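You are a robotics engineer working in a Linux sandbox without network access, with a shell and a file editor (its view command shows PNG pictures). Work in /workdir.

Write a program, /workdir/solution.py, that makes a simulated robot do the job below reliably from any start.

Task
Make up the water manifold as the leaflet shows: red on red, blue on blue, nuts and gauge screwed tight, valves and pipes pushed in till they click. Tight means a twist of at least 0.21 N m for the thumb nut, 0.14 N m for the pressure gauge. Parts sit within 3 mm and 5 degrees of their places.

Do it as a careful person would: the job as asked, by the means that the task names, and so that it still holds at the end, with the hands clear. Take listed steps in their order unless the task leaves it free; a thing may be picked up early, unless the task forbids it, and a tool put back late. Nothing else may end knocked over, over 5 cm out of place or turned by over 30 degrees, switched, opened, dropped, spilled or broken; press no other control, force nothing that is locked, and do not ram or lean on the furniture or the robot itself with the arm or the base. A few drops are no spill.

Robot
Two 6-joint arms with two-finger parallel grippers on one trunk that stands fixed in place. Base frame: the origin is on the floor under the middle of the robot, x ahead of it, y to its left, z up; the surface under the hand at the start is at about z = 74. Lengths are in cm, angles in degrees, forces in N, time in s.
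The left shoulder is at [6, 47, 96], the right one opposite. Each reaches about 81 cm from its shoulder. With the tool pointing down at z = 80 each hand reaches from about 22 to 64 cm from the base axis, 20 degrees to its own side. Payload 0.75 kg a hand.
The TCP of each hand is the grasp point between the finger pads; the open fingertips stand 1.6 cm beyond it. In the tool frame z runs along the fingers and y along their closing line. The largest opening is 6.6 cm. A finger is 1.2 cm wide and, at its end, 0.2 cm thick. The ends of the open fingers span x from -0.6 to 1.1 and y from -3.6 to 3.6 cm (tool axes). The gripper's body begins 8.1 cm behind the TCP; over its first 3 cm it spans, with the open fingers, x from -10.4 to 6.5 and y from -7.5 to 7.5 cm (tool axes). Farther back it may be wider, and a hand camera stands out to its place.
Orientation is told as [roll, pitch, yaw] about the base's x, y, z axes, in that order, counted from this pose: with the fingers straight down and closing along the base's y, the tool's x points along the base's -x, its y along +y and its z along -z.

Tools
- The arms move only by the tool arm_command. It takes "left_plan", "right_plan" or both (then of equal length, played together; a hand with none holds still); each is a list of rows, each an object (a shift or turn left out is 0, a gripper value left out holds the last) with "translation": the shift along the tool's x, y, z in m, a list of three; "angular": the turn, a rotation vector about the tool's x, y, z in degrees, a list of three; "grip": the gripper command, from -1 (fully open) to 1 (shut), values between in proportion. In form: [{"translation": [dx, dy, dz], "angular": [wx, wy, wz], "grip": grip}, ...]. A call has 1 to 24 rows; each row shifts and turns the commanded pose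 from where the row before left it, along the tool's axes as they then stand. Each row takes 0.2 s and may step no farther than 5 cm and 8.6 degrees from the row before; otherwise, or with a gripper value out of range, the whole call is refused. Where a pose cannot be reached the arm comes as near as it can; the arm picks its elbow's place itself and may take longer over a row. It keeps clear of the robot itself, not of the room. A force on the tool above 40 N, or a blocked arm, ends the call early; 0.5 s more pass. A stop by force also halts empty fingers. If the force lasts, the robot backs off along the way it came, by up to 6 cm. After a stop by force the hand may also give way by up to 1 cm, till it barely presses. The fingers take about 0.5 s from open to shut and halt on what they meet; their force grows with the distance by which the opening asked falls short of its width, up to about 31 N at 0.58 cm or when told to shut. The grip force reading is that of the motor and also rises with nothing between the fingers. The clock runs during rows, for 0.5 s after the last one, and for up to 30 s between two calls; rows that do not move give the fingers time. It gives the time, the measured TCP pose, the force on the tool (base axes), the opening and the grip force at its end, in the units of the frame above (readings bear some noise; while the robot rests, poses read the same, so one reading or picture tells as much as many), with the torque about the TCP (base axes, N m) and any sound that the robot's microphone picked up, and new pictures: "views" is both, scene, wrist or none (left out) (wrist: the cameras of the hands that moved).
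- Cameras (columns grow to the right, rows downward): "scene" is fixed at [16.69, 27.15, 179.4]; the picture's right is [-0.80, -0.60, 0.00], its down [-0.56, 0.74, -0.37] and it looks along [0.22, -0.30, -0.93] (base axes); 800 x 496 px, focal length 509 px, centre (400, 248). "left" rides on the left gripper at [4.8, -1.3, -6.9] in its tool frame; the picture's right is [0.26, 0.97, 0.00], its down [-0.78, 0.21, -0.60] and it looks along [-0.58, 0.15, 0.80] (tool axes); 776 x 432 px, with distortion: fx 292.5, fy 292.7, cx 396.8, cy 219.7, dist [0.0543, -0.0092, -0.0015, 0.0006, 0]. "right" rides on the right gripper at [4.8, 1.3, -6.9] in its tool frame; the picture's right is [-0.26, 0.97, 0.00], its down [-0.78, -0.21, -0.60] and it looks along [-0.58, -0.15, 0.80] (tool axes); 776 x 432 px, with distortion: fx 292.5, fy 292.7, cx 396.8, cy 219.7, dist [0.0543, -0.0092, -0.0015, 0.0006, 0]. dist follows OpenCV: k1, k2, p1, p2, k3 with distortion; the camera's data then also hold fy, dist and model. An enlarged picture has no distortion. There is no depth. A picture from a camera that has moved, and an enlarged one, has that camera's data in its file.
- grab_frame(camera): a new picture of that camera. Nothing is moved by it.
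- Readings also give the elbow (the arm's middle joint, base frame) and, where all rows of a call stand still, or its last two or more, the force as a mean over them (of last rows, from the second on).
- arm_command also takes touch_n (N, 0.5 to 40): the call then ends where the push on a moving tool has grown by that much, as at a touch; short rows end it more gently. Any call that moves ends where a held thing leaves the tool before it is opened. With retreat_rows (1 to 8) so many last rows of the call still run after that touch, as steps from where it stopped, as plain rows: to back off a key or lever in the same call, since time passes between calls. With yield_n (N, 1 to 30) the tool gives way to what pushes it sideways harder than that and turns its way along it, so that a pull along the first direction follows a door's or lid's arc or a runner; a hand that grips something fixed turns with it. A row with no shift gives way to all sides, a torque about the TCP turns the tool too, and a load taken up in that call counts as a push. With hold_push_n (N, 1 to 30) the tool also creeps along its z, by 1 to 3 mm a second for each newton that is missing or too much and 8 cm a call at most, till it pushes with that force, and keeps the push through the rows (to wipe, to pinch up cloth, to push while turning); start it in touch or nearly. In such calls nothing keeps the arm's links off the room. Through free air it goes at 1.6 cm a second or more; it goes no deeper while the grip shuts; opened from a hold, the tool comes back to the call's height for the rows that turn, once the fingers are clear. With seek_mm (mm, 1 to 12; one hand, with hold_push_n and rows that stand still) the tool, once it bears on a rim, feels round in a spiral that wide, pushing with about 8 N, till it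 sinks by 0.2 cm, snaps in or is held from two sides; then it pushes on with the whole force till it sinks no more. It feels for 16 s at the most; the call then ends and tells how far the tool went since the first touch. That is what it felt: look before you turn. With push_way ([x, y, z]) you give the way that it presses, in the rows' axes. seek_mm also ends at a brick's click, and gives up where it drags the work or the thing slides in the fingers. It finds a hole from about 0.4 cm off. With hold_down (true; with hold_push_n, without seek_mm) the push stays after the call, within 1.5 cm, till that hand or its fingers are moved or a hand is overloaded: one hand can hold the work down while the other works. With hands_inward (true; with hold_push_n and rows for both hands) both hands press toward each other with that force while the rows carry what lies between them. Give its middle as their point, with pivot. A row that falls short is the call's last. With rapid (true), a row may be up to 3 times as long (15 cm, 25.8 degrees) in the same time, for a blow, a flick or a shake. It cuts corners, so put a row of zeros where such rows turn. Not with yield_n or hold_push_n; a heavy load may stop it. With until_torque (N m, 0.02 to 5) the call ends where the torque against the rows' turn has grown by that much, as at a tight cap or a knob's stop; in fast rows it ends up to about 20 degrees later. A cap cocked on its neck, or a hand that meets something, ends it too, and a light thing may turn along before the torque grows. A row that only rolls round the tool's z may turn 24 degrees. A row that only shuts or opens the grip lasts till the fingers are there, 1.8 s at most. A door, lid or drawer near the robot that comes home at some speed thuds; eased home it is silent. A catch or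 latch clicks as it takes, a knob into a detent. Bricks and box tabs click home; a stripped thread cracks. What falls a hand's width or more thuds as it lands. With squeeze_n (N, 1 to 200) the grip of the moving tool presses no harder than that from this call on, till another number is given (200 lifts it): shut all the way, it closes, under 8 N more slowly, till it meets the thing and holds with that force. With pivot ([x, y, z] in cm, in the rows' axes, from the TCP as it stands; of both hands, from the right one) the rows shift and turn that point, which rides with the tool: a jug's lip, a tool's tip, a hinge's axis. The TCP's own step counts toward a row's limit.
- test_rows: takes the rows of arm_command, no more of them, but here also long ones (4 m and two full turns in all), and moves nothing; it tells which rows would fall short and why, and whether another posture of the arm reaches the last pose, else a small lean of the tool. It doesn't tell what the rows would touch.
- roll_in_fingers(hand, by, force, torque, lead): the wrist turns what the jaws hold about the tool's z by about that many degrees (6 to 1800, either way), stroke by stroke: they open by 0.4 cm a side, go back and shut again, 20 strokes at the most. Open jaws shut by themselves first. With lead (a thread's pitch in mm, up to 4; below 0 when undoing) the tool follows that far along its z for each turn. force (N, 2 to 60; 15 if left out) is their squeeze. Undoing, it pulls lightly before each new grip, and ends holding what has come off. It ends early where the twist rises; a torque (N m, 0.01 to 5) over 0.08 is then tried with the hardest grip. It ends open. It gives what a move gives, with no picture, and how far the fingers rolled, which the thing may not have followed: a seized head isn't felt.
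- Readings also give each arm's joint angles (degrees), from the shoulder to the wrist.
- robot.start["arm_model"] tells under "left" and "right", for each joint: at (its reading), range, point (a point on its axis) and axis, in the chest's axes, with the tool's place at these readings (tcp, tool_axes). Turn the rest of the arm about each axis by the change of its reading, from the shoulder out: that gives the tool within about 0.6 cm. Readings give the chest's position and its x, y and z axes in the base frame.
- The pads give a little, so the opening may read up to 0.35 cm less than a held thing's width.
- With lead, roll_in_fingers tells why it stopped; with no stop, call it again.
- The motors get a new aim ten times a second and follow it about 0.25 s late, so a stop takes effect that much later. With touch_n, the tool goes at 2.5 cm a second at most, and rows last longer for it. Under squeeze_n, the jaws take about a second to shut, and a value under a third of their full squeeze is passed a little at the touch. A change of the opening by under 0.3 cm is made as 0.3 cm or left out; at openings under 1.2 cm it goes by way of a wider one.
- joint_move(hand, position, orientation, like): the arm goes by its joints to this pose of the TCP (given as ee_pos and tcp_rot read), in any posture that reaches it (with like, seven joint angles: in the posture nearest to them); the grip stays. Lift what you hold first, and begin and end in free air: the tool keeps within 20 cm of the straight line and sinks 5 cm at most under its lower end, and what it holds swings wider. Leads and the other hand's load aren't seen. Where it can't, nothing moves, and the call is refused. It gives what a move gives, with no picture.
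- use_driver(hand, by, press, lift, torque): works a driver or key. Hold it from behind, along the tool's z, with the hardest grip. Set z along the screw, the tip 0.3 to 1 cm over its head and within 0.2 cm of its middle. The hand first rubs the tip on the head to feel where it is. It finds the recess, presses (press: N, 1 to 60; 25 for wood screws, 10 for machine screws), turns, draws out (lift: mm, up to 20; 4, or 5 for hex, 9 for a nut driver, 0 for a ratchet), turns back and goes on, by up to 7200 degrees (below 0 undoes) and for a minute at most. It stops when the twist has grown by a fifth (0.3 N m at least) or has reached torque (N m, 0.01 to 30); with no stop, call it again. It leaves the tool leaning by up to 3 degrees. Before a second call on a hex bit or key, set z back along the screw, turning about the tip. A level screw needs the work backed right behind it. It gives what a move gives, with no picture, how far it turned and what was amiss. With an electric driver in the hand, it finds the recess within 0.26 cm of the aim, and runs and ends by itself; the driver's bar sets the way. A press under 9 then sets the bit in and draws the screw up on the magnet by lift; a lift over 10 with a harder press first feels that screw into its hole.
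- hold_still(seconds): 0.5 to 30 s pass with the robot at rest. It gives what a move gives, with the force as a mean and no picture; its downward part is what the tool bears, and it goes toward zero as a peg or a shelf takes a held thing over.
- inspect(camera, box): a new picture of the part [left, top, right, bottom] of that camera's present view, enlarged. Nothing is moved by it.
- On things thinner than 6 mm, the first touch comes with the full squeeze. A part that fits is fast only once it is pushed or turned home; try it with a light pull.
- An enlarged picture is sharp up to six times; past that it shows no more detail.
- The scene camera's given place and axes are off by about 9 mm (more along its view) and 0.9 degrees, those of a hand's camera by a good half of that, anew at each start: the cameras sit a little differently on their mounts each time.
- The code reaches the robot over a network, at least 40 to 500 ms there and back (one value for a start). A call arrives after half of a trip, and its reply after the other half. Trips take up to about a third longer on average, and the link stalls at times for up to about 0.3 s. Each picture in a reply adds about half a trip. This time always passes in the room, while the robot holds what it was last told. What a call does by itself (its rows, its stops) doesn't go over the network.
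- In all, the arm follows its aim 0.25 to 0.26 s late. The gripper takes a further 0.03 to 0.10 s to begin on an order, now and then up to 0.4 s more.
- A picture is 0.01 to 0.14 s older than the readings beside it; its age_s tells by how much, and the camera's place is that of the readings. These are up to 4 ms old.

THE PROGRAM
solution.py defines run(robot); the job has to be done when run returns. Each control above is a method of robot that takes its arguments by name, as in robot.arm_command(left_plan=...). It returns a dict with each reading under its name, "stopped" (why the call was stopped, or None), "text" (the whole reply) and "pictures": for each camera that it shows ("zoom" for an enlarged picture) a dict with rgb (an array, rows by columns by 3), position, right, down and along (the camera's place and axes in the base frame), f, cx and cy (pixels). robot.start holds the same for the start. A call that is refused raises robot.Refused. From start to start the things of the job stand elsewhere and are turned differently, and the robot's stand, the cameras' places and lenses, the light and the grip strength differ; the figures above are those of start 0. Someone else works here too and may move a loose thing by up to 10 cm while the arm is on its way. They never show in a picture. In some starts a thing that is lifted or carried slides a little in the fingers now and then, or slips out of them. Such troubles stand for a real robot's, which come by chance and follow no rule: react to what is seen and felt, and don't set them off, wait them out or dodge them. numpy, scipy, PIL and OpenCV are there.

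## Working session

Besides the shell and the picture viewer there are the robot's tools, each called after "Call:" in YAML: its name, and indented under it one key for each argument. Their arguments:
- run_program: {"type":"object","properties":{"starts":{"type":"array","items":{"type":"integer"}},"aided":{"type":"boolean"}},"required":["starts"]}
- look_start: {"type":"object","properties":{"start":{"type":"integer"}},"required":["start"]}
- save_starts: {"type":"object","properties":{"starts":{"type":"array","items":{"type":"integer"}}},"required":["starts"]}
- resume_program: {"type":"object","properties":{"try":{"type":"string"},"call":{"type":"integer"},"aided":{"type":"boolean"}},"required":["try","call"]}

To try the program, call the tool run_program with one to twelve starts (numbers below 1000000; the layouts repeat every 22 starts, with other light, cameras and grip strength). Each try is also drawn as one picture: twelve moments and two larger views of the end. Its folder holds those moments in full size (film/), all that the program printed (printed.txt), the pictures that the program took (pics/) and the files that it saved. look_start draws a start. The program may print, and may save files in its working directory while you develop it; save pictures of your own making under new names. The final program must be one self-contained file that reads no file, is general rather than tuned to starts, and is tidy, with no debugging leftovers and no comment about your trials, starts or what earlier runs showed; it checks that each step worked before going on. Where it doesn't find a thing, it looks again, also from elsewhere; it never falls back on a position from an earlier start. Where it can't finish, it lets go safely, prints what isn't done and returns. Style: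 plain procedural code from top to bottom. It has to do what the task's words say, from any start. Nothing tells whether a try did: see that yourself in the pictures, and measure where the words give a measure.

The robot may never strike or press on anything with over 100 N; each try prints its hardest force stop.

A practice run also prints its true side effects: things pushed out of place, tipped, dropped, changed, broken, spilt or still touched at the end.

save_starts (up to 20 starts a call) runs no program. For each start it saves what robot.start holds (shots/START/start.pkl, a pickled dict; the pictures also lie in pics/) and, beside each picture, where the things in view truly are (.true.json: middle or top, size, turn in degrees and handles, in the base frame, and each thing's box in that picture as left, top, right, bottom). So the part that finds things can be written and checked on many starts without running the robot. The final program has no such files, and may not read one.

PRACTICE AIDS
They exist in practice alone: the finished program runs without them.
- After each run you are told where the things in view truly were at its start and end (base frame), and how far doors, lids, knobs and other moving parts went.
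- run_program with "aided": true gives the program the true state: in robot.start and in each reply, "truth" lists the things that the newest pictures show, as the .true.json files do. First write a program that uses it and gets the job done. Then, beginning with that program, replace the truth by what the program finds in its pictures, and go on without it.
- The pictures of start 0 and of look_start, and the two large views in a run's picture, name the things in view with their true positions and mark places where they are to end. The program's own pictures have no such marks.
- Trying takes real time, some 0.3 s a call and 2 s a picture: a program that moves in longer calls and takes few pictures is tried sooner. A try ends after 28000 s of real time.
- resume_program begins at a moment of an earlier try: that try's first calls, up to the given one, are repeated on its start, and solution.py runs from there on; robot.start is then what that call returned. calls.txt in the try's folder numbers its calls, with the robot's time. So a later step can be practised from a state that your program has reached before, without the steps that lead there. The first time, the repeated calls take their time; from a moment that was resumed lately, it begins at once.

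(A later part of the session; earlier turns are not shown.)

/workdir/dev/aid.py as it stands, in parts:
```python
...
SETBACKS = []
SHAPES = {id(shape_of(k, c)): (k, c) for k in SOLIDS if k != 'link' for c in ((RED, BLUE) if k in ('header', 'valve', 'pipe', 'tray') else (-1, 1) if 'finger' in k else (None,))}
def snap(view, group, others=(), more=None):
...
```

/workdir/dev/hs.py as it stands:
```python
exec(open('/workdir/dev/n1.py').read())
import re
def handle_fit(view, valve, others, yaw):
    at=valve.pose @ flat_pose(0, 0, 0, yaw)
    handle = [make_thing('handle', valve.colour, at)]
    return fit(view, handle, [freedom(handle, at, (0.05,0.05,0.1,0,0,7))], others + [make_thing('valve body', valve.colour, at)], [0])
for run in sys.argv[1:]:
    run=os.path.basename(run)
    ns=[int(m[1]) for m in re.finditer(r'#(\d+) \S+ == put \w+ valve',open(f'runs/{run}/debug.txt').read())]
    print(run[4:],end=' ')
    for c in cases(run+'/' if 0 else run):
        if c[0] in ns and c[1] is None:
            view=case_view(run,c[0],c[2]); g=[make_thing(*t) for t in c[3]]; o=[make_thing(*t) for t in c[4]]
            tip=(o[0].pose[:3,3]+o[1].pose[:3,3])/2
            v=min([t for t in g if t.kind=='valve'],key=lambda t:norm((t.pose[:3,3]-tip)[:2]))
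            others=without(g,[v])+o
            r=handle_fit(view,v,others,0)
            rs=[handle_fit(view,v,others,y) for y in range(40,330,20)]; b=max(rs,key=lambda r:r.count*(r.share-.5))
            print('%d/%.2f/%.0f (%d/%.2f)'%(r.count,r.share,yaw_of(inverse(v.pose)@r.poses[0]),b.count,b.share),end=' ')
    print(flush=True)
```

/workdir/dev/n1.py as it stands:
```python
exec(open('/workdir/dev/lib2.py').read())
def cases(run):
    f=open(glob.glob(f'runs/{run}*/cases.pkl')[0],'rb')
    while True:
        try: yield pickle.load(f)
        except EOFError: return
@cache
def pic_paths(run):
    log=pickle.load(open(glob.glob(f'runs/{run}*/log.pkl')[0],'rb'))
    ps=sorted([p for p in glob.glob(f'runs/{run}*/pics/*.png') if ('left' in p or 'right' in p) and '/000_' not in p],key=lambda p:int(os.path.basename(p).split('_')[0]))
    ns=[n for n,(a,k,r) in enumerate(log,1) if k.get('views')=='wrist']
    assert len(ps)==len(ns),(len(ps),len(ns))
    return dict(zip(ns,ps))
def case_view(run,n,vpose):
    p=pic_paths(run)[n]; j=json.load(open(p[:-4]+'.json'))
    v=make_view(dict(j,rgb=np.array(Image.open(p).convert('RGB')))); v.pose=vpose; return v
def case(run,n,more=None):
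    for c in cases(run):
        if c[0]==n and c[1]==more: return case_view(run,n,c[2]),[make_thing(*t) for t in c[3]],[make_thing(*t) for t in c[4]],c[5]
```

```bash
cd /workdir && sed -i "s/if k in ('header', 'valve', 'pipe', 'tray') else/if k in ('header', 'valve', 'pipe', 'tray', 'valve body', 'handle') else/" dev/aid.py && cat src/j_skills.py
```

```text
# ---------------------------------------------------------------- taking and putting parts

LOAD, STROKE, SAG_MARGIN, TWIST_MARGIN = {'header': 1.0}, 150, 1.5, 0.13
LEAD_IN = {'nut': 0.57, 'gauge': 0.42}  # how far a part sinks before its thread begins
FINGERTIP, FIRM_SLACK = np.array([0.33, 0, 1.6]), np.array([0.08, 0.08, 0.2, 0.6, 0.6, 0])


def look_at(job, arm, thing, slack=None, member=None):
    """Looks at a thing, and more widely if it isn't found well at once. Gives the view.

    The board or tray in which a part stands is looked for too, and so is a member of the thing's group.
    """
    outer = [(root_of(thing), slack_of(root_of(thing)))] * (thing.depth > 0)
    focus = outer + [(thing, slack_of(thing) if slack is None else np.array(slack))]
    focus += [(member, 0.35 * slack_of(member))] if member else []
    for widening, enough in ((1, WELL_SEEN), (3, SEEN)):
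        view = look(job, arm, [(other, widening * spread) for other, spread in focus])
        if view.shares[len(outer)] > enough:
            return view
    if thing.kind == 'tray':
        return view
    if thing.kind not in BASES and not (thing.seat and thing.seat.done):
        lose(thing)
    raise Setback(f'the {name_of(thing)} is not where it was')


def in_sight(arm, point):
    camera = camera_pose(arm, arm.errors)
    return angle_between(point - camera[:3, 3], camera[:3, 2]) < 32


def hover_height(job, arm, tool, least, opening):
    """How far above a tool pose the hand and its load are safe even if they arrive a little off."""
    rises = np.arange(least, 16, 0.5)
    gaps = load_clearance(make_room(standing(job)), arm, np.array([shifted(tool, Z * (rise - 1.2)) for rise in rises]), opening)
    return rises[np.argmax(np.r_[gaps[:-1] > 1.3, True])]


def approach(job, route):
    """Brings the open hand over a part and looks where that truly lies; tells whether the grasp still serves.

    A header's ports look alike from near by, so one that has moved is looked for anew.
    """
    arm, part, hold = route.arm, route.part, route.hold
    planned = part.pose = part.pose @ route.spin
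    park_other(job, arm)
    arm.target, opening = planned @ hold, opening_for(part.kind, hold)
    opening -= NARROWING * (arm_clearance(route.room, arm, arm.target[None], opening)[0] <= 0.1)
    top = apply(planned, skin_of(part.kind, part.colour))[:, 2].max()
    rise = hover_height(job, arm, arm.target, np.clip(top + 0.7 - apply(arm.target, FINGERTIP)[2], 2, 7), opening)
    travel(job, arm, raised(arm, arm.target, rise + SAG_MARGIN))
    set_opening(job, arm, opening)
    for _ in range(4):
        if in_sight(arm, apply(arm.target, PAD)):
            look_at(job, arm, part)
        else:
            look(job, arm)
        if part.kind == 'header' and gap(part.pose, planned)[0] > 1.0:
            lose(part)
            raise Setback(f'the {name_of(part)} has moved')
        if gap(part.pose, planned)[0] > 1.5:
            return False
        above = raised(arm, part.pose @ hold, rise)
        far = miss_of(arm, above) > 0.8
        settle(job, arm, above, 0.15)
        if not far:
            break
    return np.isfinite(grasp_costs(room_without(job, part), arm, part, part.pose, hold[None])[0])


def grip(job, route):
    """Lowers the open fingers round a part, guided by the hand camera, and shuts them."""
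    arm, part, hold = route.arm, route.part, route.hold
    deeper = Z * -0.35 * (part.kind == 'valve' and is_lying(part))
    if (tool_pose(arm) - part.pose @ hold)[2, 3] > RISE + 1.5:
        settle(job, arm, shifted(part.pose @ hold, Z * RISE), 0.2)
        if in_sight(arm, apply(part.pose @ hold, PAD)):
            look_at(job, arm, part)
            settle(job, arm, shifted(part.pose @ hold, Z * RISE), 0.25)
    glide(job, arm, shifted(part.pose @ hold, Z * 0.3), step=0.8)
    look_at(job, arm, part)
    settle(job, arm, shifted(part.pose @ hold, deeper), 0.12)
    if miss_of(arm, part.pose @ hold) > 0.45:
        raise Setback(f'the fingers did not get round the {name_of(part)}')
    set_opening(job, arm, 0, squeeze_n=200)
    debug('gripped', arm.width, base_twist(part.pose @ hold, tool_pose(arm)))  #dbg
    if abs(arm.width + 0.05 - width_for(part.kind, hold)) > 0.4:
        raise Setback(f'the fingers missed the {name_of(part)}')
    arm.hold = inverse(tool_pose(arm)) @ part.pose
    arm.hold[1, 3] -= apply(arm.hold @ hold, PAD)[1]


def reach_for(job, parts, goals):
    """Plans how to bring one of the parts to one of the goals, and grips that part. Gives the route."""
    for _ in range(4):
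        route = best_route(job, parts, goals)
        say('route', name_of(route.part), route.arm.name, route.cost, route.part.pose[:3, 3], 'lean', angle_between((route.part.pose @ route.spin @ route.hold)[:3, 2], -Z))  #dbg
        if approach(job, route):
            grip(job, route)
            route.arm.held = route.part
            return route
    raise Setback(f'the hand did not get over the {name_of(parts[0])}')


def check_load(job, arm, view):
    still_held(arm)
    if not see_held(job, arm, view):
        raise Setback(f'the {name_of(arm.held)} is not seen in the hand')


def lift(job, arm):
    """Lifts the gripped part out of its place and looks how it sits in the hand."""
    part = arm.held
    above = shifted(tool_pose(arm), Z * (part.depth + 1.8))
    arm.origin = make_place(part.base, inverse(part.base.pose) @ part.pose, part.depth)
    lift_off(part)
    arm.lag_covariance = arm.lag_covariance + lag_doubt(LOAD.get(part.kind, 0.3))
    glide(job, arm, above, step=0.8)
    settle(job, arm, above, 0.4)
    check_load(job, arm, look(job, arm))
    if part.kind in SUNK and part.depth and height_over(arm, arm.origin) < part.depth - 0.8:
        let_go(job, arm, arm.origin)
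        raise Setback(f'the {name_of(part)} stayed in its hole')


def tool_over(arm, place, spin, rise):
    return shifted(pose_of(place) @ spin, Z * rise) @ inverse(arm.hold)


def height_over(arm, place):
    return (arm.held.pose[:3, 3] - pose_of(place)[:3, 3])[2]


def look_at_place(job, arm, place):
    view = look_at(job, arm, root_of(place.base), member=place.base.base and place.base) if place.depth else look(job, arm)
    check_load(job, arm, view)


def aim(job, arm, place, spin, rise, tolerance):
    """Brings the held part to this height over its place by looking and correcting."""
    for _ in range(4):
        look_at_place(job, arm, place)
        goal = tool_over(arm, place, spin, rise)
        miss = miss_of(arm, goal)
        debug('aim', miss)  #dbg
        settle(job, arm, goal, tolerance)
        if miss < 3 * tolerance:
            break


def lower(job, arm, place, spin, rise):
    """Lowers the held part gently; gives how much too high it stays."""
    glide(job, arm, tool_over(arm, place, spin, rise), step=0.4, free=False)
    debug('lower to', rise, 'at', height_over(arm, place), base_twist(tool_over(arm, place, spin, rise), tool_pose(arm)), joint_lag(arm) - arm.bias)  #dbg
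    return height_over(arm, place) - rise


def give_of(arm, joints):
    """How far the soft joints, and with them the tool, give under an upward force of 1 N."""
    rise = jacobian(arm.shoulder, joints)[2]
    give = np.degrees(rise) / 100 / STIFFNESS
    return give, rise @ give


def wiggle(job, arm, place, spin, rise):
    """Presses the held part lightly on its place and feels round in a small spiral; gives how much too high it stays."""
    height, sway = height_over(arm, place), 9 * (arm.held.kind == 'bar')
    goal, (give, tool_give) = tool_over(arm, place, spin, height), give_of(arm, arm.joints)
    offsets = [turn(Z * 60 * row) @ X * radius for row, radius in enumerate(np.linspace(0.15, 0.4, 18))] + [0 * X]
    path = [about(pose(pose_of(place)[:3, 3]), np.r_[offset, Z * sway * offset[0]]) @ goal for offset in offsets]
    follow(job, arm, [joints_to_read(arm, tool) - give / tool_give * min(height - rise, 1.2) for tool in path], free=False)
    debug('wiggle to', rise, 'at', height_over(arm, place), base_twist(tool_over(arm, place, spin, rise), tool_pose(arm)), joint_lag(arm) - arm.bias)  #dbg
    return lower(job, arm, place, spin, rise) if height_over(arm, place) < height - 0.25 else height_over(arm, place) - rise


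def start_thread(job, arm, place):
    """Turns the held part a little, in any hold, so that its thread can catch."""
    glide(job, arm, about(pose(pose_of(place)[:3, 3]), (0, 0, -0.3, 0, 0, -12)) @ tool_pose(arm), step=0.8, free=False)


def withstands_pull(job, arm):
    before = tool_pose(arm)
    glide(job, arm, shifted(before, Z * 0.9), step=0.4, free=False)
    debug('pull rose', (tool_pose(arm) - before)[2, 3])  #dbg
    caught = (tool_pose(arm) - before)[2, 3] < 0.4
    if caught:
        glide(job, arm, before, free=False)
    return caught


def meets_thread(job, arm, place, spin):
    """Lowers the held nut or gauge onto its thread; feels round where it meets the rim, and straightens it where it tilts."""
    sunk = False
    for move in (lower, wiggle, lower):
        (lower if sunk else move)(job, arm, place, spin, place.depth - LEAD_IN[arm.held.kind] - 0.25)
        look_at_place(job, arm, place)
        debug('sunk', place.depth - height_over(arm, place), 'tilt', angle_between(arm.held.pose[:3, 2], Z), (arm.held.pose - pose_of(place))[:2, 3])  #dbg
        offset = (arm.held.pose - pose_of(place))[:3, 3]
        sunk = offset[2] < place.depth - LEAD_IN[arm.held.kind] / 2 and norm(offset[:2]) < 0.3
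        upright = angle_between(arm.held.pose[:3, 2], Z) < 3.5
        if (upright and (sunk or move is wiggle)) or not can_reach(arm, tool_over(arm, place, spin, 0)):
            break
    return sunk and upright


def goes_in(job, arm, place, spin):
    """Lowers the held part into its place and feels round where it meets the rim; tells whether it went in."""
    if place.seat and arm.held.kind in TIGHT:
        return meets_thread(job, arm, place, spin)
    return any(move(job, arm, place, spin, place.depth - 0.8) < 0.45 for move in (lower, wiggle))


def viewing_pose(arm, point):
    """A tool pose from which the hand camera looks down on a point."""
    way = (point - arm.shoulder) * (1, 1, 0)
    spot = arm.shoulder + unit(way) * np.clip(norm(way) - 14, 25, 50)
    return pose(spot, tool_rotation(azimuth_of(way)))


def get_bearings(job, arm):
    """Learns the errors of an arm's readings from its own fingertips and from views of its tray and the board."""
    for width in (3.0, OPEN):
        set_opening(job, arm, width)
        calibrate_camera(job, arm)
    for thing in (min(of_kind(job, 'tray'), key=lambda tray: norm(centre_of(tray) - arm.shoulder)), of_kind(job, 'board')[0]):
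        travel(job, arm, viewing_pose(arm, centre_of(thing)))
        if look(job, arm).share < SEEN:
            raise Setback(f'the {arm.name} hand camera does not see the {name_of(thing)}')
    park(job, arm)
    arm.has_bearings = True


def enter(job, arm, place, spin):
    """Starts the held part in its place; where it lands on the rim it is tried again, then a little to each side."""
    arm.target, hold = tool_over(arm, place, spin, 0), arm.hold
    travel(job, arm, raised(arm, arm.target, hover_height(job, arm, arm.target, place.depth + 1.5, arm.width) + SAG_MARGIN))
    aim(job, arm, place, spin, place.depth + 1.5, 0.2)
    for attempt in range(6):
        offset = turn(Z * 90 * attempt) @ X * 0.17 * (attempt > 1)
        aside = make_place(place.base, shifted(place.at, offset), place.depth, seat=place.seat)
        aim(job, arm, aside, spin, place.depth + 0.4, 0.1)
        if place.depth == 0 or goes_in(job, arm, aside, spin):
            return
        glide(job, arm, shifted(tool_pose(arm), Z * (place.depth + 0.6 - height_over(arm, place))), step=0.5)
        if gap(hold, arm.hold)[1] > (15 if can_reach(arm, tool_over(arm, place, spin, 0)) else 6):
            break
    raise Setback(f'the {name_of(arm.held)} did not go in')


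def set_down(job, arm, place, spin):
    """Lowers the held part all the way into a place that it has entered, easing it where it sticks."""
    if place.seat and arm.held.kind == 'bar':
        aim(job, arm, place, spin, 1.3, 0.15)
    for _ in range(3):
        if place.depth == 0 or arm.held.kind in SUNK:
            lower(job, arm, place, spin, -0.5)
            return
        if any(move(job, arm, place, spin, -0.5) < 0.85 for move in (lower, wiggle)):
            return
        aim(job, arm, place, spin, 1.3, 0.1)


def let_go(job, arm, place):
    part = arm.held
    set_opening(job, arm, opening_for(part.kind, inverse(arm.hold)))
    come_to_rest(part, place)
    arm.held = None
    arm.lag_covariance = arm.lag_covariance + lag_doubt(LOAD.get(part.kind, 0.3))


def press(job, arm, goal, force):
    """Commands the joints beyond a tool pose by as much as gives this downward force there."""
    joints, aim_now = joints_to_read(arm, goal), arm.joints + joint_lag(arm) - arm.bias
    return follow(job, arm, np.linspace(aim_now, joints - force * give_of(arm, joints)[0], 4)[1:], free=False)


def has_clicked(job):
    return 'snap' in job.heard or 'click' in job.heard


def push_home(job, arm, goal):
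    """Pushes down at a tool pose, harder and harder till there is a click."""
    for force in (3, 9, 15, 21, 27, 32):
        reply = press(job, arm, goal, force)
        debug('press', force, base_twist(goal, tool_pose(arm)), joint_lag(arm) - arm.bias, reply[arm.name + '_force'], arm.width)  #dbg
        if has_clicked(job) or reply['short']:
            break
    press(job, arm, tool_pose(arm), 0)
    return has_clicked(job)


def push_on_top(job, arm, part):
    """Pushes a part home with the shut fingertips on its top, where the pads have slid along it."""
    def tips_over(rise):
        return pose(part.pose[:3, 3] + Z * (part.shape.high[2] + rise), rotation) @ pose(-FINGERTIP)

    rotation = tool_pose(arm)[:3, :3]
    glide(job, arm, shifted(tool_pose(arm), Z * (tips_over(2.0) - tool_pose(arm))[2, 3]), step=0.8)
    for rise in (2.0, 1.0):
        settle(job, arm, tips_over(rise), 0.12)
        look_at(job, arm, part, FIRM_SLACK)
    settle(job, arm, tips_over(1.0), 0.2)
    set_opening(job, arm, 0)
    settle(job, arm, tips_over(0.6), 0.1)
    glide(job, arm, tips_over(-1.0 * (part.kind == 'valve')), step=0.4, free=False)
    push_home(job, arm, shifted(tips_over(0), Z * (tool_pose(arm) - tips_over(0))[2, 3]))
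    glide(job, arm, tips_over(1.0), step=0.8)
    set_opening(job, arm, 4.0)
    return has_clicked(job)


def swivel(job, arm, place):
    """Turns the held valve in its socket till its handle points as the leaflet shows; it may roll in the fingers at first."""
    before, extra = np.inf, 0
    for _ in range(8):
        look_at_place(job, arm, place)
        error = yaw_of(inverse(pose_of(place)) @ arm.held.pose)
        extra = (extra + 1) * (abs(error - before) < 0.3 * abs(error))
        goal = about(pose_of(place), (0, 0, 0, 0, 0, -error - np.copysign(extra, error))) @ tool_pose(arm)
        debug('swivel', error, height_over(arm, place), extra)  #dbg
        if abs(error) < 1.3 or not can_reach(arm, goal):
            return
        glide(job, arm, goal, free=False)
        before = error


def twirl(job, arm, angle, step, **options):
    """Rolls the upright hand about the middle of its fingertips, in 24 rows at most.

    That point lies off the tool's axis, which the waist and the wrist make up for since they have little friction.
    """
    slope, commands = jacobian(arm.shoulder, arm.joints)[:2, [0, 4]], []
    for roll in np.linspace(0, angle, int(abs(angle) / step) + 2)[1:25]:
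        joints = arm.joints + arm.bias
        joints[[0, 4]] += np.linalg.solve(slope, (arm.read[:3, :3] @ (FINGERTIP - turn(Z * roll) @ FINGERTIP))[:2])
        joints[5] += roll
        commands.append(forward(arm.shoulder, joints)[0])
    return send(job, arm, commands, rapid=step > 8.4, **options)


def centre_on(job, arm, part, place):
    """Looks how far a part is screwed in and sets the open hand upright on its axis; gives what is left to go."""
    look_at(job, arm, part, (0.04, 0.04, 0.25, 0.3, 0.3, 0))
    left, rotation = (part.pose - pose_of(place))[2, 3], tool_rotation(yaw_of(tool_pose(arm) @ pose(rotation=TOOL_DOWN)))
    tips = part.pose[:3, 3] + Z * {'nut': 0.62, 'gauge': 2.45}[part.kind]
    debug('centring, left', left, base_twist(pose(tips, rotation) @ pose(-FINGERTIP), tool_pose(arm)))  #dbg
    settle(job, arm, pose(tips, rotation) @ pose(-FINGERTIP), 0.16)
    return left


def twist_in(arm, reply):
    return -np.dot(reply[arm.name + '_ft_torque'], arm.read[:3, 2])


def tighten(job, arm, wanted):
    """Twists the gripped part on, a little harder each time; tells whether it withstood the wanted twist twice."""
    angle, twists = 2.5, []
    while len(twists) < 7 and sum(twist > wanted for twist in twists) < 2:
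        twists.append(twist_in(arm, twirl(job, arm, angle, 5)))
        angle += 0.5 * (twists[-1] < wanted + 0.04)
        debug('twist', twists[-1], arm.joints[5], joint_lag(arm)[5] - arm.bias[5], arm.width)  #dbg
    return sum(twist > wanted for twist in twists) == 2


def screw_down(job, arm, place):
    """Turns the held part down its thread stroke by stroke, slowly near the end; tells whether it got tight."""
    part, tight = arm.held, False
    let_go(job, arm, place)
    part.pose = shifted(pose_of(place), Z * (part.pose - pose_of(place))[2, 3])
    for stroke in range(18):
        twirl(job, arm, -STROKE - arm.joints[5], 24)
        left, seated = centre_on(job, arm, part, place), False
        set_opening(job, arm, 0, squeeze_n=200)
        while arm.joints[5] < STROKE - 20 and not seated:
            reply = twirl(job, arm, STROKE - arm.joints[5], 8.3 if left > 0.35 else 4.2, until_torque=0.18)
            seated = reply['short'] or twist_in(arm, reply) > 0.25
            debug('stroke', stroke, seated, arm.joints[5], (tool_pose(arm) @ pose(FINGERTIP) - part.pose)[:3, 3], arm.width, reply[arm.name + '_ft_torque'])  #dbg
        tight = seated and tighten(job, arm, TIGHT[part.kind] + TWIST_MARGIN) and left < 0.45
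        set_opening(job, arm, sum(GRIP[part.kind][:2]))
        if tight:
            break
        part.pose = shifted(part.pose, Z * -0.08)
    return tight


def make_fast(job, arm, place, spin):
    """Screws or pushes the held part home in its seat, and lets go. One that never clicks is tried with a light pull."""
    part, seat = arm.held, place.seat
    if part.kind in TIGHT:
        seat.fast = screw_down(job, arm, place)
        return
    rotation = part.pose[:3, :3]
    seat.fast = seat.fast or push_home(job, arm, tool_over(arm, place, spin, 0))
    part.pose = pose(pose_of(place)[:3, 3] + Z * max(height_over(arm, place), 0), rotation)
    arm.hold = inverse(tool_pose(arm)) @ part.pose
    still_held(arm)
    holds = not seat.fast and job.doubt >= 4 and withstands_pull(job, arm)
    if part.kind == 'valve':
        swivel(job, arm, place)
    let_go(job, arm, place)
    seat.fast = seat.fast or push_on_top(job, arm, part) or holds


def finish(job, arm, place, spin):
    """Brings home a held part that has entered its place, lets go and looks how it sits."""
    part, seat = arm.held, place.seat
    only_started = seat and part.kind in TIGHT and not can_screw(inverse(arm.hold))
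    fastened = seat and part.kind in (*TIGHT, *SUNK) and not only_started
    if fastened:
        come_to_rest(part, place)
        make_fast(job, arm, place, spin)
    elif only_started:
        start_thread(job, arm, place)
        let_go(job, arm, place)
    else:
        set_down(job, arm, place, spin)
        let_go(job, arm, place)
    glide(job, arm, shifted(tool_pose(arm), Z * 3), step=0.8)
    if not seat or only_started:
        part.pose = shifted(pose_of(place) @ spin, Z * (part.pose - pose_of(place))[2, 3] * bool(seat))
        look_at(job, arm, part)
        say('rested', name_of(part), pose_twist(inverse(pose_of(place) @ spin) @ part.pose))  #dbg
        return
    part.pose = pose_of(place) @ spin
    look_at(job, arm, part, np.r_[FIRM_SLACK[:5], slack_of(part)[5]])
    error = np.abs(pose_twist(inverse(pose_of(place) @ spin) @ part.pose))
    say('put', name_of(part), seat.fast, pose_twist(inverse(pose_of(place) @ spin) @ part.pose))  #dbg
    if (fastened and not seat.fast) or error[:3].max() > 0.4 or error[3:].max() > 3.5:
        raise Setback(f'the {name_of(part)} is not home')
    if part.kind == 'valve' and hides_handle(inverse(arm.hold)) and job.doubt < 6:
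        raise Setback(f'the handle of the {name_of(part)} is not seen')
    part.pose[2, 3], seat.done = pose_of(place)[2, 3], True


def put(job, arm, place, spin):
    job.heard = ''
    enter(job, arm, place, spin)
    save_state(job)  #dbg
    finish(job, arm, place, spin)


def carry(job, parts, goals):
    """Brings one of the parts to one of the goals, by way of rests where one grasp won't do."""
    for _ in range(5):
        route = reach_for(job, parts, goals)
        lift(job, route.arm)
        choice = best_place(route.arm, route)
        if not choice:
            raise Setback(f'the {name_of(route.part)} sits badly in the hand')
        put(job, route.arm, *choice)
        if any(choice[0] is goal for goal in goals):
            return
        parts = [route.part]
    raise Setback(f'the {name_of(parts[0])} did not get to its place')


def fill(job, seat):
    """Fills a seat, or finishes the part that is already in it."""
    place = place_of(job, seat)
    if seat.part and seat.kind in (*TIGHT, *SUNK):
        arm = reach_for(job, [seat.part], [place]).arm
        job.heard, spins = '', grasps_of(seat.kind, seat.colour).spins
        finish(job, arm, place, min(spins, key=lambda spin: gap(pose_of(place) @ spin, seat.part.pose)[1]))
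        return
    if not (seat.part or parts_for(job, seat)):
        raise Setback(f'no {name_of(seat)} is found')
    carry(job, [seat.part] if seat.part else (job.doubt < 4 and part_for(job, seat)) or parts_for(job, seat), [place])
```

```bash
cd /workdir && time python3 dev/hs.py runs/034_start321 runs/034_start310 runs/034_start314 runs/034_start315 runs/034_start319 runs/034_start323 runs/034_start327 runs/034_start308 runs/034_start313 runs/034_start316 runs/034_start320
```

```text
start321 28/0.00/-0 (24/0.75) 24/0.54/4 (0/0.00) 20/1.00/-0 (0/0.00) 32/0.56/0 (0/0.00) 15/1.00/0 (15/0.00) 57/0.88/-0 (0/0.00) 
start310 54/0.94/0 (0/0.00) 30/0.63/0 (0/0.00) 13/1.00/0 (18/0.39) 25/0.88/1 (16/0.00) 38/0.79/-0 (0/0.00) 13/1.00/0 (0/0.00) 
start314 56/0.84/-0 (0/0.00) 30/0.70/-0 (0/0.00) 28/0.68/-1 (0/0.00) 13/0.85/-0 (20/0.35) 12/1.00/-0 (0/0.00) 0/0.00/0 (0/0.00) 
start315 46/1.00/0 (50/0.72) 34/0.59/1 (0/0.00) 21/0.95/0 (0/0.00) 38/1.00/1 (30/0.87) 19/0.95/-1 (15/0.00) 39/1.00/0 (12/0.50) 
start319 44/0.95/-0 (0/0.00) 36/0.75/-0 (0/0.00) 25/0.88/-0 (14/0.00) 37/0.70/-1 (0/0.00) 15/1.00/0 (17/0.00) 45/0.80/-0 (0/0.00) 
start323 12/1.00/-1 (18/0.06) 16/1.00/0 (0/0.00) 16/1.00/0 (0/0.00) 35/1.00/0 (0/0.00) 23/0.96/-2 (0/0.00) 31/0.90/1 (0/0.00) 
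start327 67/0.85/3 (0/0.00) 27/0.93/0 (0/0.00) 64/0.86/3 (22/0.55) 14/0.86/1 (17/0.00) 55/0.95/-1 (13/0.77) 32/0.88/0 (0/0.00) 
start308 28/0.96/0 (0/0.00) 30/0.67/0 (0/0.00) 13/1.00/0 (0/0.00) 20/0.85/0 (16/0.00) 49/0.88/0 (0/0.00) 26/1.00/0 (0/0.00) 
start313 33/0.58/0 (0/0.00) 36/0.67/0 (0/0.00) 14/0.93/-1 (19/0.26) 21/0.62/-0 (16/0.00) 48/0.94/-2 (43/0.67) 64/0.84/-2 (0/0.00) 
start316 65/0.89/1 (23/0.70) 0/0.00/0 (0/0.00) 12/1.00/-0 (18/0.00) 19/0.95/0 (15/0.00) 63/0.71/-1 (79/0.61) 15/0.93/-0 (0/0.00) 
start320 29/0.93/0 (0/0.00) 27/0.63/0 (0/0.00) 38/0.92/-0 (0/0.00) 22/0.95/1 (0/0.00) 35/0.83/-0 (0/0.00) 13/1.00/1 (17/0.35) 17/1.00/1 (22/0.36) 
real	0m21.805s
user	0m33.059s
sys	0m0.234s
```

```bash
cd /workdir && cat src/g_room.py src/h_hands.py
```

```text
# ---------------------------------------------------------------- free space

CELL = 0.25
# The boxes of the gripper's body in the tool's frame: rail, camera, motor block and wrist.
HAND_BOXES = (((-2.2, 2.2), (-7.5, 7.5), (-9.3, -6.7)), ((2.2, 6.3), (-2.3, 2.3), (-8.7, -6.5)),
              ((-10.4, -2), (-2.4, 2.4), (-13, -8.7)), ((-3.2, 3.2), (-3.2, 3.2), (-23, -9.3)))
# Balls round the hand (x, y, z in the tool's frame, and radius) that the robot keeps off its own stand.
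GUARD_BALLS = np.array([(0, 0, 0, 7.3), (0, 0, -9, 9.3), (-8, 0, -11, 6.1), (0, 0, -20, 6.5)])


def box_corners(thing):
    return apply(thing.pose, list(product(*zip(thing.shape.low, thing.shape.high))))


def make_room(things):
    """The things' heights as seen from above and, at each level, how far each spot lies beside what is higher."""
    things = [thing for thing in things if thing.kind != 'table']
    corners = np.concatenate([box_corners(thing) for thing in things] or [np.zeros((1, 3))])
    origin = np.r_[corners.min(0)[:2] - 5, TABLE]
    tops = np.full(((corners.max(0) + 5 - origin)[:2] / CELL).astype(int), TABLE)
    for thing in things:
        cells = ((box_corners(thing) - origin)[:, :2] / CELL).astype(int)
        x, y = np.mgrid[cells[:, 0].min():cells[:, 0].max() + 1, cells[:, 1].min():cells[:, 1].max() + 1].reshape(2, -1)
        eye = centre_of(thing) + Z * 400
        rays = unit(np.c_[origin[:2] + (np.c_[x, y] + 0.5) * CELL, np.full(len(x), eye[2] - 400)] - eye)
        tops[x, y] = np.maximum(tops[x, y], eye[2] + cast([thing], eye, rays)[0] * rays[:, 2])
    beside = [np.zeros(tops.shape, np.uint8)]
    for level in np.arange(TABLE, tops.max() + 2 * CELL, CELL):
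        free = cv2.distanceTransform((tops < level + 0.05).astype(np.uint8), cv2.DIST_L2, 5)
        beside.append((np.clip(free, 0.5, 25) * 10 - 5).astype(np.uint8))
    return Record(origin=origin, tops=tops, beside=np.array(beside))


def top_at(room, points):
    cells = np.clip(((points[..., :2] - room.origin[:2]) / CELL).astype(int), 0, np.array(room.tops.shape) - 1)
    return room.tops[cells[..., 0], cells[..., 1]]


def clearance(room, points, radii=0.0):
    """The least sideways gap between balls at these points and the things in the room; 0 or less where they touch."""
    cells = (points - room.origin) / CELL
    cells[..., 2] += 1 - radii / CELL
    x, y, z = (np.clip(cells[..., axis].astype(int), 0, size - 1) for axis, size in enumerate(np.roll(room.beside.shape, -1)))
    return (room.beside[z, x, y] * (CELL / 10) - radii).min(-1)


def spread_out(poses, points):
    """The points as they lie at each of the poses."""
    return points @ np.swapaxes(poses[..., :3, :3], -1, -2) + poses[..., None, :3, 3]


def finger_section(z):
    """The least and greatest x of a finger, and its inner and outer face, at these z."""
    return [np.interp(-z, -FINGER[:, 0], column) for column in FINGER[:, 1:].T]


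@cache
def hand_balls():
    """Points all over the shut hand in the tool's frame, each with a radius and with the way it moves as the hand opens."""
    rows = []
    for z in np.r_[np.arange(1.6, -2.0, -0.5), np.arange(-2.2, -7.5, -0.9)]:
        x0, x1, inner, outer = finger_section(z)
        rows += [(x, side * y, z, max(0, -0.05 * z), side / 2) for x in np.linspace(x0, x1, 4) for y in (inner, outer) for side in (-1, 1)]
    for limits in HAND_BOXES:
        axes = [np.linspace(low + 0.3, high - 0.3, int((high - low) / 1.9) + 2) for low, high in limits]
        rows += [(*point, 0.8, 0) for point in product(*axes) if any(value in axis[[0, -1]] for value, axis in zip(point, axes))]
    return np.array(rows)


def hand_clearance(room, tools, openings):
    """The gap between the room's things and the hand, at each of these tool poses."""
    balls = hand_balls()
    spread = tools[:, None, :3, 1] * np.reshape(openings, (-1, 1, 1)) * balls[:, 4:]
    return clearance(room, spread_out(tools, balls[:, :3]) + spread, balls[:, 3])


def arm_clearance(room, arm, tools, openings):
    """The gap between the room's things and the hand with its forearm."""
    wrists = tools[:, :3, 3] - HAND_LENGTH * tools[:, :3, 2]
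    forearms = wrists[:, None] + unit(arm.shoulder - wrists)[:, None] * np.arange(0, 25, 4)[:, None]
    return np.minimum(hand_clearance(room, tools, openings), clearance(room, forearms, 3.5))


def stand_clearance(arm, tools):
    """The gap between the hand and the robot's stand, which is a beam with a column under the shoulder."""
    x, y, z = np.moveaxis(spread_out(tools, GUARD_BALLS[:, :3]) - arm.shoulder, -1, 0)
    beam = np.hypot(np.maximum(x - 9.2, 0), np.maximum(z + 15.1, 0))
    column = np.hypot(np.maximum(np.hypot(x, y) - 7.2, 0), np.maximum(z + 6, 0))
    return (np.minimum(beam, column) - GUARD_BALLS[:, 3]).min(-1)


@cache
def skin_of(kind, colour):
    """Points all over a thing, in its own frame."""
    points = np.concatenate([outline_points(make_thing(kind, colour), eye)[0] for eye in 300 * np.eye(3)])
    return points[np.unique(np.round(points / 0.6), axis=0, return_index=True)[1]]


# ---------------------------------------------------------------- where the hands truly are

OFFSETS, SAG, MOUNT, FRAME, LOCAL = slice(0, 6), slice(6, 8), slice(8, 14), slice(14, 20), slice(20, 26)
ERROR_SPREAD = np.array([1.0, 1.0, 1.2, 2.8, 1.5, 2.8, 0.3, 0.5, 0.3, 0.3, 0.5, 0.35, 0.35, 0.35,
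                         1.2, 1.2, 0.5, 0.2, 0.2, 0.6, 0.07, 0.07, 0.07, 0.15, 0.15, 0.15])
LOCAL_DOUBT = np.diag(np.r_[np.zeros(LOCAL.start), ERROR_SPREAD[LOCAL] ** 2])
# For each joint: how far its friction holds it back, how much that scatters, and how much a load changes it (degrees).
PLAY, LAG_SCATTER = np.array([0.11, 1.15, 0.28, 0.12, 0.22, 0.12]), np.array([0.07, 0.12, 0.17, 0.12, 0.14, 0.13])
LAG_CHANGE = np.array([0.1, 1.2, 0.5, 0.2, 0.25, 0.1])
STIFFNESS = np.array([0.75, 2.3, 4.2, 1.36, 0.65, 0.18])  # N m per degree
TABLE_FRAME = pose((45, 0, TABLE))
OPEN, SEEN, WELL_SEEN = 6.6, 0.45, 0.62
FEET = {'header': [(-STUD_X, 0, 0), (STUD_X, 0, 0)], 'bar': [(0, -2, 0), (0, 2, 0)]}


class Setback(Exception):
    """A step did not work out."""


def read_pose(reply, name):
    return pose(reply[name + '_ee_pos'], Rotation.from_euler('xyz', reply[name + '_tcp_rot'], True).as_matrix() @ TOOL_DOWN)


def lag_doubt(share):
    return (share * LAG_CHANGE)[:, None, None] ** 2 * np.diag([1, 0.08])


def links_of(shoulder, tool):
    """Rough cylinders round an arm's upper arm, forearm and hand."""
    points = forward(shoulder, backward(shoulder, tool)[0])[1][[1, 2, 3, 5]]
    return [make_thing('link', (radius, round(norm(end - start))), pose(start, Rotation.align_vectors([end - start], [Z])[0].as_matrix()))
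            for radius, start, end in zip((6, 5, 8), points, points[1:])]


def parking_pose(shoulder, eye):
    """A drawn-in pose at the robot's side in which the arm hides little of the table from the scene camera."""
    def hidden(tool):
        return np.isfinite(cast(links_of(shoulder, tool), eye, rays)[0]).sum() // 4

    rays = unit(grid_over(np.arange(27, 75, 3), np.arange(-50, 66, 3), TABLE) - eye)
    azimuths = np.sign(shoulder[1]) * np.arange(60, 136, 15)
    return min([pose(shoulder + turn(Z * azimuth) @ (18, 0, 5), tool_rotation(azimuth)) for azimuth in azimuths], key=hidden)


def make_arm(start, name):
    """An arm: its readings, its commanded pose, its joints' friction and the errors of its readings."""
    shoulder, read = np.add(start['chest position'], start['arm_model'][name]['point'][1]), read_pose(start, name)
    return Record(name=name, side=np.sign(shoulder[1]), shoulder=shoulder, read=read, command=read,
                  joints=backward(shoulder, read)[0], width=start[name + '_gripper_width'],
                  mount=inverse(read) @ make_view(start['pictures'][name]).pose,
                  bias=np.zeros(6), play=PLAY.copy(), lag_covariance=lag_doubt(1.0),
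                  errors=np.zeros(len(ERROR_SPREAD)), covariance=np.diag(ERROR_SPREAD ** 2), held=None, hold=None,
                  parking=parking_pose(shoulder, np.array(start['pictures']['scene']['position'])), origin=None, target=None, failures=[], has_bearings=False)


def joint_errors(joints, errors):
    """How far the joints stand from their readings: a fixed offset, and a sag that grows with the reach."""
    upper, forearm = np.sin(np.radians([joints[1] + UPPER_BEND, joints[1] + joints[2]]))
    return errors[OFFSETS] + np.r_[0, errors[SAG] * (1.5 * upper + forearm - 1.8, forearm - 1), 0, 0, 0]


def tool_at(arm, joints, errors):
    tool = forward(arm.shoulder, joints + joint_errors(joints, errors))[0]
    return about(TABLE_FRAME, errors[FRAME]) @ tool @ twist_pose(errors[LOCAL])


def tool_pose(arm):
    return tool_at(arm, arm.joints, arm.errors)


def camera_pose(arm, errors):
    return tool_at(arm, arm.joints, errors) @ arm.mount @ twist_pose(errors[MOUNT])


def true_joints(arm, tools):
    """The true joint angles that bring the tool to these poses, and the reach that is left."""
    return backward(arm.shoulder, inverse(about(TABLE_FRAME, arm.errors[FRAME])) @ tools @ inverse(twist_pose(arm.errors[LOCAL])))


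def joints_to_read(arm, tool):
    joints = true_joints(arm, tool)[0]
    return joints - joint_errors(joints, arm.errors)


def take_readings(job, reply):
    job.heard += str(reply.get('heard') or '')
    for arm in job.arms:
        arm.read, arm.width = read_pose(reply, arm.name), reply[arm.name + '_gripper_width']
        before, arm.joints = arm.joints, backward(arm.shoulder, arm.read)[0]
        fading = np.ones(len(arm.errors))
        fading[LOCAL] = np.exp(-norm(arm.joints - before) / 30)
        arm.errors = arm.errors * fading
        arm.covariance = arm.covariance * np.outer(fading, fading) + np.diag((1 - fading ** 2) * ERROR_SPREAD ** 2)
        if arm.held:
            arm.held.pose = tool_pose(arm) @ arm.hold


def learn_errors(arm, view, camera, frame, things, freedoms, others, wide):
    """Fits the things to a hand camera's view and corrects the arm's errors by it (a Kalman filter).

    camera gives that camera's pose among the things for any errors. A poor fit is tried again with a less sure hand.
    """
    def fit_with(covariance):
        expected = slope @ covariance @ slope.T
        unsure = bool((np.sqrt(np.diag(expected)) > np.repeat([0.2, 0.4], 3)).any())
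        return fit(view, things, [freedom(things, frame, np.linalg.cholesky(expected))] + freedoms, others, [0] * unsure + wide)

    view.pose = camera(arm.errors)
    nudged = [camera(arm.errors + 0.01 * nudge) @ inverse(view.pose) for nudge in np.eye(len(arm.errors))]
    slope = np.array([pose_twist(inverse(frame) @ move @ frame) / 0.01 for move in nudged]).T
    result = fit_with(arm.covariance)
    if result.count > 60 and result.share < WELL_SEEN:
        second = fit_with(arm.covariance + 25 * LOCAL_DOUBT)
        debug('  second fit', result.share, second.share)  #dbg
        if second.share > max(result.share + 0.1, 0.55):
            result, arm.covariance = second, arm.covariance + 25 * LOCAL_DOUBT
    result.good = result.count > 60 and result.share > SEEN
    if result.good:
        expected = slope @ arm.covariance @ slope.T
        gain = arm.covariance @ slope.T @ inverse(expected)
        left = 0.9 * result.covariance + 0.1 * inverse(inverse(expected) + np.diag([1e2] * 3 + [25.0] * 3))
        arm.errors = arm.errors + gain @ pose_twist(inverse(frame) @ inverse(result.moves[0]) @ frame)
        arm.covariance = arm.covariance + gain @ (left - expected) @ gain.T
        view.pose = inverse(result.moves[0]) @ view.pose
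    return result


def fingers_of(arm, tool, kind='finger'):
    return [make_thing(kind, side, tool @ pose(Y * side * arm.width / 2)) for side in (-1, 1)]


def hand_view(job, arm):
    return make_view(send(job, arm, [arm.command], views='wrist')['pictures'][arm.name])


def calibrate_camera(job, arm):
    """Finds how the hand camera sits on its mount from the fingertips in its picture."""
    tips = fingers_of(arm, np.eye(4), 'fingertip')
    return learn_errors(arm, hand_view(job, arm), lambda errors: arm.mount @ twist_pose(errors[MOUNT]), np.eye(4),
                        tips, [], [], []).good


def standing(job):
    return [thing for thing in without(job.things, [arm.held for arm in job.arms]) if not is_lost(thing)]


def group_of(job, thing):
    """The thing and all that rests on it."""
    resting = without([other for other in job.things if other.base is thing], [arm.held for arm in job.arms])
    return [thing] + [member for other in resting for member in group_of(job, other)]


def room_without(job, thing):
    return make_room(without(standing(job), group_of(job, thing)))


def top_down(job):
    """The things on the table, each before those that rest on it."""
    return [member for thing in standing(job) if thing.base is None for member in group_of(job, thing) if member.kind != 'table']


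def move_group(job, thing, move):
    for member in group_of(job, thing):
        member.pose = move @ member.pose


def slack_of(thing):
    """How far a thing may lie from where it was seen last: shifts and turns about its middle."""
    if thing.kind in (*BASES, 'header', 'bar'):
        return np.array([0.25, 0.25, 0, 0, 0, 2.0 if thing.kind == 'bar' else 0.6])
    if thing.pose[2, 2] < 0.9:
        return np.array([0.3, 0.3, 0.05, 3.0, 3.0, 3.0])
    tilt, rise = 0.8 * (thing.kind != 'nut'), 0.08 * (thing.depth > 0 and not (thing.seat and thing.seat.done))
    return np.array([0.25, 0.25, rise, tilt, tilt, 5.0 * (thing.kind == 'valve')])


def look(job, arm, focus=()):
    """Takes a picture with the hand camera and corrects the hand's pose by it, and the places of the things in focus.

    focus lists things with their slack, each before those that rest on it. Gives the view with the share of all
    edges that were found, and with that share for each thing in focus.
    """
    view, things, tool = hand_view(job, arm), standing(job), tool_pose(arm)
    arm.covariance = arm.covariance + LOCAL_DOUBT / 3
    loose, slacks = top_down(job), {id(thing): slack for thing, slack in focus}
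    freedoms = [freedom(group_of(job, thing), pose(centre_of(thing)), slacks.get(id(thing), 0.35 * slack_of(thing)))
                for thing in loose]
    result = learn_errors(arm, view, lambda errors: camera_pose(arm, errors), tool, things, freedoms,
                          fingers_of(arm, tool) + [arm.held] * bool(arm.held), [1 + index_of(loose, thing) for thing, _ in focus])
    if arm.held:
        arm.held.pose = tool_pose(arm) @ arm.hold
    debug('look', result.count, result.share, base_twist(tool, tool_pose(arm)))  #dbg
    snap(view, [Record(shape=t.shape, pose=inverse(result.moves[0]) @ p) for t, p in zip(things, result.poses)], fingers_of(arm, tool_pose(arm)) + [arm.held] * bool(arm.held))  #dbg
    view.share, view.shares = result.share * result.good, []
    for thing, _ in focus:
        group = [index_of(things, other) for other in group_of(job, thing)]
        count = result.counts[group].sum()
        view.shares.append(result.shares[group] @ result.counts[group] / count if result.good and count >= 15 else 0.0)
        found = inverse(result.moves[0]) @ result.poses[group[0]]
        debug('  focus', thing.kind, count, view.shares[-1], base_twist(thing.pose, found))  #dbg
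        if min(view.shares) > SEEN:
            move_group(job, thing, found @ inverse(thing.pose))
    return view


def see_held(job, arm, view):
    """Finds how the part sits between the fingers: as it sat, farther off, or slid down. Tells whether it is seen."""
    def fit_within(slack, drop):
        copy = [make_thing(part.kind, part.colour, shifted(part.pose, Z * -drop))]
        return fit(view, copy, [freedom(copy, tool @ pose(PAD), slack * spread)], standing(job) + fingers_of(arm, tool), [0])

    tool, part = tool_pose(arm), arm.held
    view.pose = camera_pose(arm, arm.errors)
    spread = np.c_[np.diag([0.15, 0.03, 0.15, 0.5, 2.5, 0.5]), np.r_[0, 0, 0, 2.5 * arm.hold[:3, :3] @ GRIP[part.kind][2]]]
    spread = np.linalg.cholesky(spread @ spread.T)
    result = fit_within(1, 0)
    for drop, enough, least in ((0, 0.86, 0), (1.3, SEEN, WELL_SEEN), (2.6, SEEN, WELL_SEEN)):
        if result.share < enough and (drop == 0 or part.kind in ('valve', 'pipe')):
            wide = fit_within(4, drop)
            debug('  wide', drop, result.count, result.share, wide.count, wide.share)  #dbg
            if wide.share > max(result.share + 0.1, least) and wide.count > 0.7 * result.count * (result.share > SEEN):
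                result = wide
    seen = result.count >= 15 and result.share > SEEN
    debug('held', result.count, result.share, pose_twist(inverse(tool @ pose(PAD)) @ result.moves[0] @ tool @ pose(PAD)))  #dbg
    if seen:
        part.pose, arm.hold = result.poses[0], inverse(tool) @ result.poses[0]
    snap(view, [part], standing(job) + fingers_of(arm, tool), 'h')  #dbg
    return seen


# ---------------------------------------------------------------- moving the hands

def forget_command(arm):
    """Goes on from the measured pose after the robot has changed the commanded one by itself."""
    arm.command, arm.bias, arm.lag_covariance = arm.read, np.zeros(6), lag_doubt(1.0) + np.diag([0.3, 0])


def send(job, arm, commands, grip=None, **options):
    """Plays commanded poses as rows, till their end or a stop."""
    rows = []
    for command in commands:
        twist = base_twist(arm.command, command)
        count = int(max(norm(twist[:3]) / 4.9, norm(twist[3:]) / 8.4) / (3 if options.get('rapid') else 1)) + 1
        for _ in range(count):
            before, arm.command = arm.command, twisted(arm.command, twist / count)
            step = pose_twist(inverse(before) @ arm.command)
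            rows.append({'translation': (step[:3] / 100).tolist(), 'angular': step[3:].tolist()})
    if grip is not None:
        rows[0]['grip'] = grip
    for first in range(0, len(rows), 24):
        reply = job.robot.arm_command(**{arm.name + '_plan': rows[first:first + 24]}, **options)
        take_readings(job, reply)
        reply['short'] = bool(reply['stopped']) or any('out of reach' in key for key in reply)
        if reply['short']:
            forget_command(arm)
            break
    return reply


def joint_lag(arm):
    return backward(arm.shoulder, arm.command)[0] - arm.joints


def follow(job, arm, path, free=True, **options):
    """Moves through joint readings. Each joint is commanded ahead by as much as its friction holds it back."""
    start, way, commands = arm.joints, np.zeros(6), []
    for before, joints in zip([start, *path], path):
        way = np.clip(way + (joints - before) / 0.12, -1, 1)
        commands.append(forward(arm.shoulder, np.clip(joints + arm.bias + way * arm.play, JOINT_LOW, JOINT_HIGH))[0])
    reply = send(job, arm, commands + commands[-1:], **options)
    arm.lag_covariance = arm.lag_covariance + lag_doubt(min(0.05 + np.abs(arm.joints - start).max() / 40, 1))
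    if free and not reply['short']:
        debug('  lag', arm.name[0], arm.joints.round(0), way.round(0), joint_lag(arm), arm.bias, arm.held and arm.held.kind)  #dbg
        learn_lag(arm, way)
    return reply


def learn_lag(arm, way):
    """Corrects each joint's sag and friction by how far it stayed behind its command (a Kalman filter)."""
    slope = np.c_[np.ones(6), way] * (np.abs(way) > 0.9)[:, None]
    across = np.einsum('jab,jb->ja', arm.lag_covariance, slope)
    gain = across / ((across * slope).sum(1) + LAG_SCATTER ** 2)[:, None]
    change = gain * (joint_lag(arm) - arm.bias - way * arm.play)[:, None]
    arm.bias, arm.play = arm.bias + change[:, 0], np.clip(arm.play + change[:, 1], 0.4 * PLAY, 2 * PLAY)
    arm.lag_covariance = arm.lag_covariance - gain[:, :, None] * across[:, None]


def eased(count):
    """Fractions of a way that start and end gently."""
    return 0.5 - 0.5 * np.cos(np.pi * np.arange(1, count + 1) / count)


def glide(job, arm, goal, step=1.5, **options):
    """Moves the tool along a straight line."""
    start = tool_pose(arm)
    twist = base_twist(start, goal)
    count = int(max(norm(twist[:3]) / step, norm(twist[3:]) / (3 * step))) + 1
    return follow(job, arm, [joints_to_read(arm, twisted(start, twist * share)) for share in eased(count)], **options)


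def miss_of(arm, goal):
    """How far the hand, or the foot of the part in it, is from a goal in cm; height and turn count for less."""
    tool, points = tool_pose(arm), apply(arm.hold, FEET.get(arm.held.kind, [(0, 0, 0)])) if arm.held else PAD[None]
    offsets = (apply(tool, points) - apply(goal, points)) * (1, 1, 0.4)
    return np.hypot(norm(offsets, axis=1).max(), gap(tool, goal)[1] / 15)


def settle(job, arm, goal, tolerance):
    """Glides to a goal and corrects what the readings show to be missing."""
    for _ in range(4):
        if miss_of(arm, goal) < tolerance:
            break
        glide(job, arm, goal)
        debug('  settle', miss_of(arm, goal), base_twist(goal, tool_pose(arm)))  #dbg


def grip_for(width):
    return float(np.clip(1 - 2 * width / OPEN, -1, 1))


def set_opening(job, arm, width, **options):
    return send(job, arm, [arm.command], grip=grip_for(width), **options)


def raised(arm, tool, rise):
    """The tool's pose so much higher, drawn in toward the shoulder as far as the reach asks."""
    wrist = tool[:3, 3] - HAND_LENGTH * tool[:3, 2] - arm.shoulder
    allowed = np.sqrt(max(max(norm(wrist), 56) ** 2 - (wrist[2] + rise) ** 2, 400))
    return shifted(tool, np.r_[min(allowed - norm(wrist[:2]), 0) * unit(wrist[:2]), rise])


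def load_clearance(room, arm, tools, opening):
    """The gap between the room's things and the hand with what it holds."""
    gaps = arm_clearance(room, arm, tools, opening)
    if arm.held:
        gaps = np.minimum(gaps, clearance(room, spread_out(tools @ arm.hold, skin_of(arm.held.kind, arm.held.colour)), 0.2))
    return gaps


def paced(path, tools):
    """A path of joint readings cut into rows that start and end gently."""
    lengths = np.r_[0, np.cumsum([max(np.divide(gap(a, b), (3.0, 7.5))) + 1e-6 for a, b in zip(tools, tools[1:])])]
    count = int(lengths[-1]) + 4
    speeds = np.minimum(np.minimum(np.arange(count), np.arange(count)[::-1]) + 0.5, 3)
    return np.array([np.interp(np.cumsum(speeds) / speeds.sum() * lengths[-1], lengths, column) for column in path.T]).T


def way_over(room, arm, goal):
    """The lowest way up, across and down to a tool pose that keeps well clear of the room's things."""
    start = tool_pose(arm)
    for height in max(start[2, 3], goal[2, 3]) + np.arange(0, 33, 3.0):
        up, down = (np.unwrap([joints_to_read(arm, raised(arm, end, rise)) for rise in np.linspace(0, height - end[2, 3], 8)],
                              period=360, axis=0) for end in (start, goal))
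        path = np.clip(np.r_[up, np.linspace(up[-1], down[-1], 40), down[::-1]], JOINT_LOW + 2, JOINT_HIGH - 2)
        tools = np.array([tool_at(arm, joints, arm.errors) for joints in path])
        gaps = load_clearance(room, arm, tools, arm.width)
        if load_clearance(room, arm, pose(Z * -2.0) @ tools[8:-8], arm.width).min() > 2.0 and gaps.min() > min(gaps[0], gaps[-1], 1) - 0.3:
            return paced(path, tools)
    raise Setback('no clear way for the arm was found')


def still_held(arm):
    if arm.held and arm.width < min(width_for(arm.held.kind, inverse(arm.hold)), GRIP[arm.held.kind][0]) - 0.6:
        part, arm.held = arm.held, None
        lose(part)
        raise Setback(f'the {name_of(part)} slipped out of the fingers')


def travel(job, arm, goal):
    room = make_room(standing(job))
    for _ in range(3):
        reply = follow(job, arm, way_over(room, arm, goal))
        still_held(arm)
        if not reply['short']:
            return
    raise Setback('the arm was stopped on its way')


def is_parked(arm):
    return gap(tool_pose(arm), arm.parking)[0] < 6


def park(job, arm):
    if not is_parked(arm):
        travel(job, arm, arm.parking)
    arm.target = None


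def park_other(job, arm):
    park(job, without(job.arms, [arm])[0])
```

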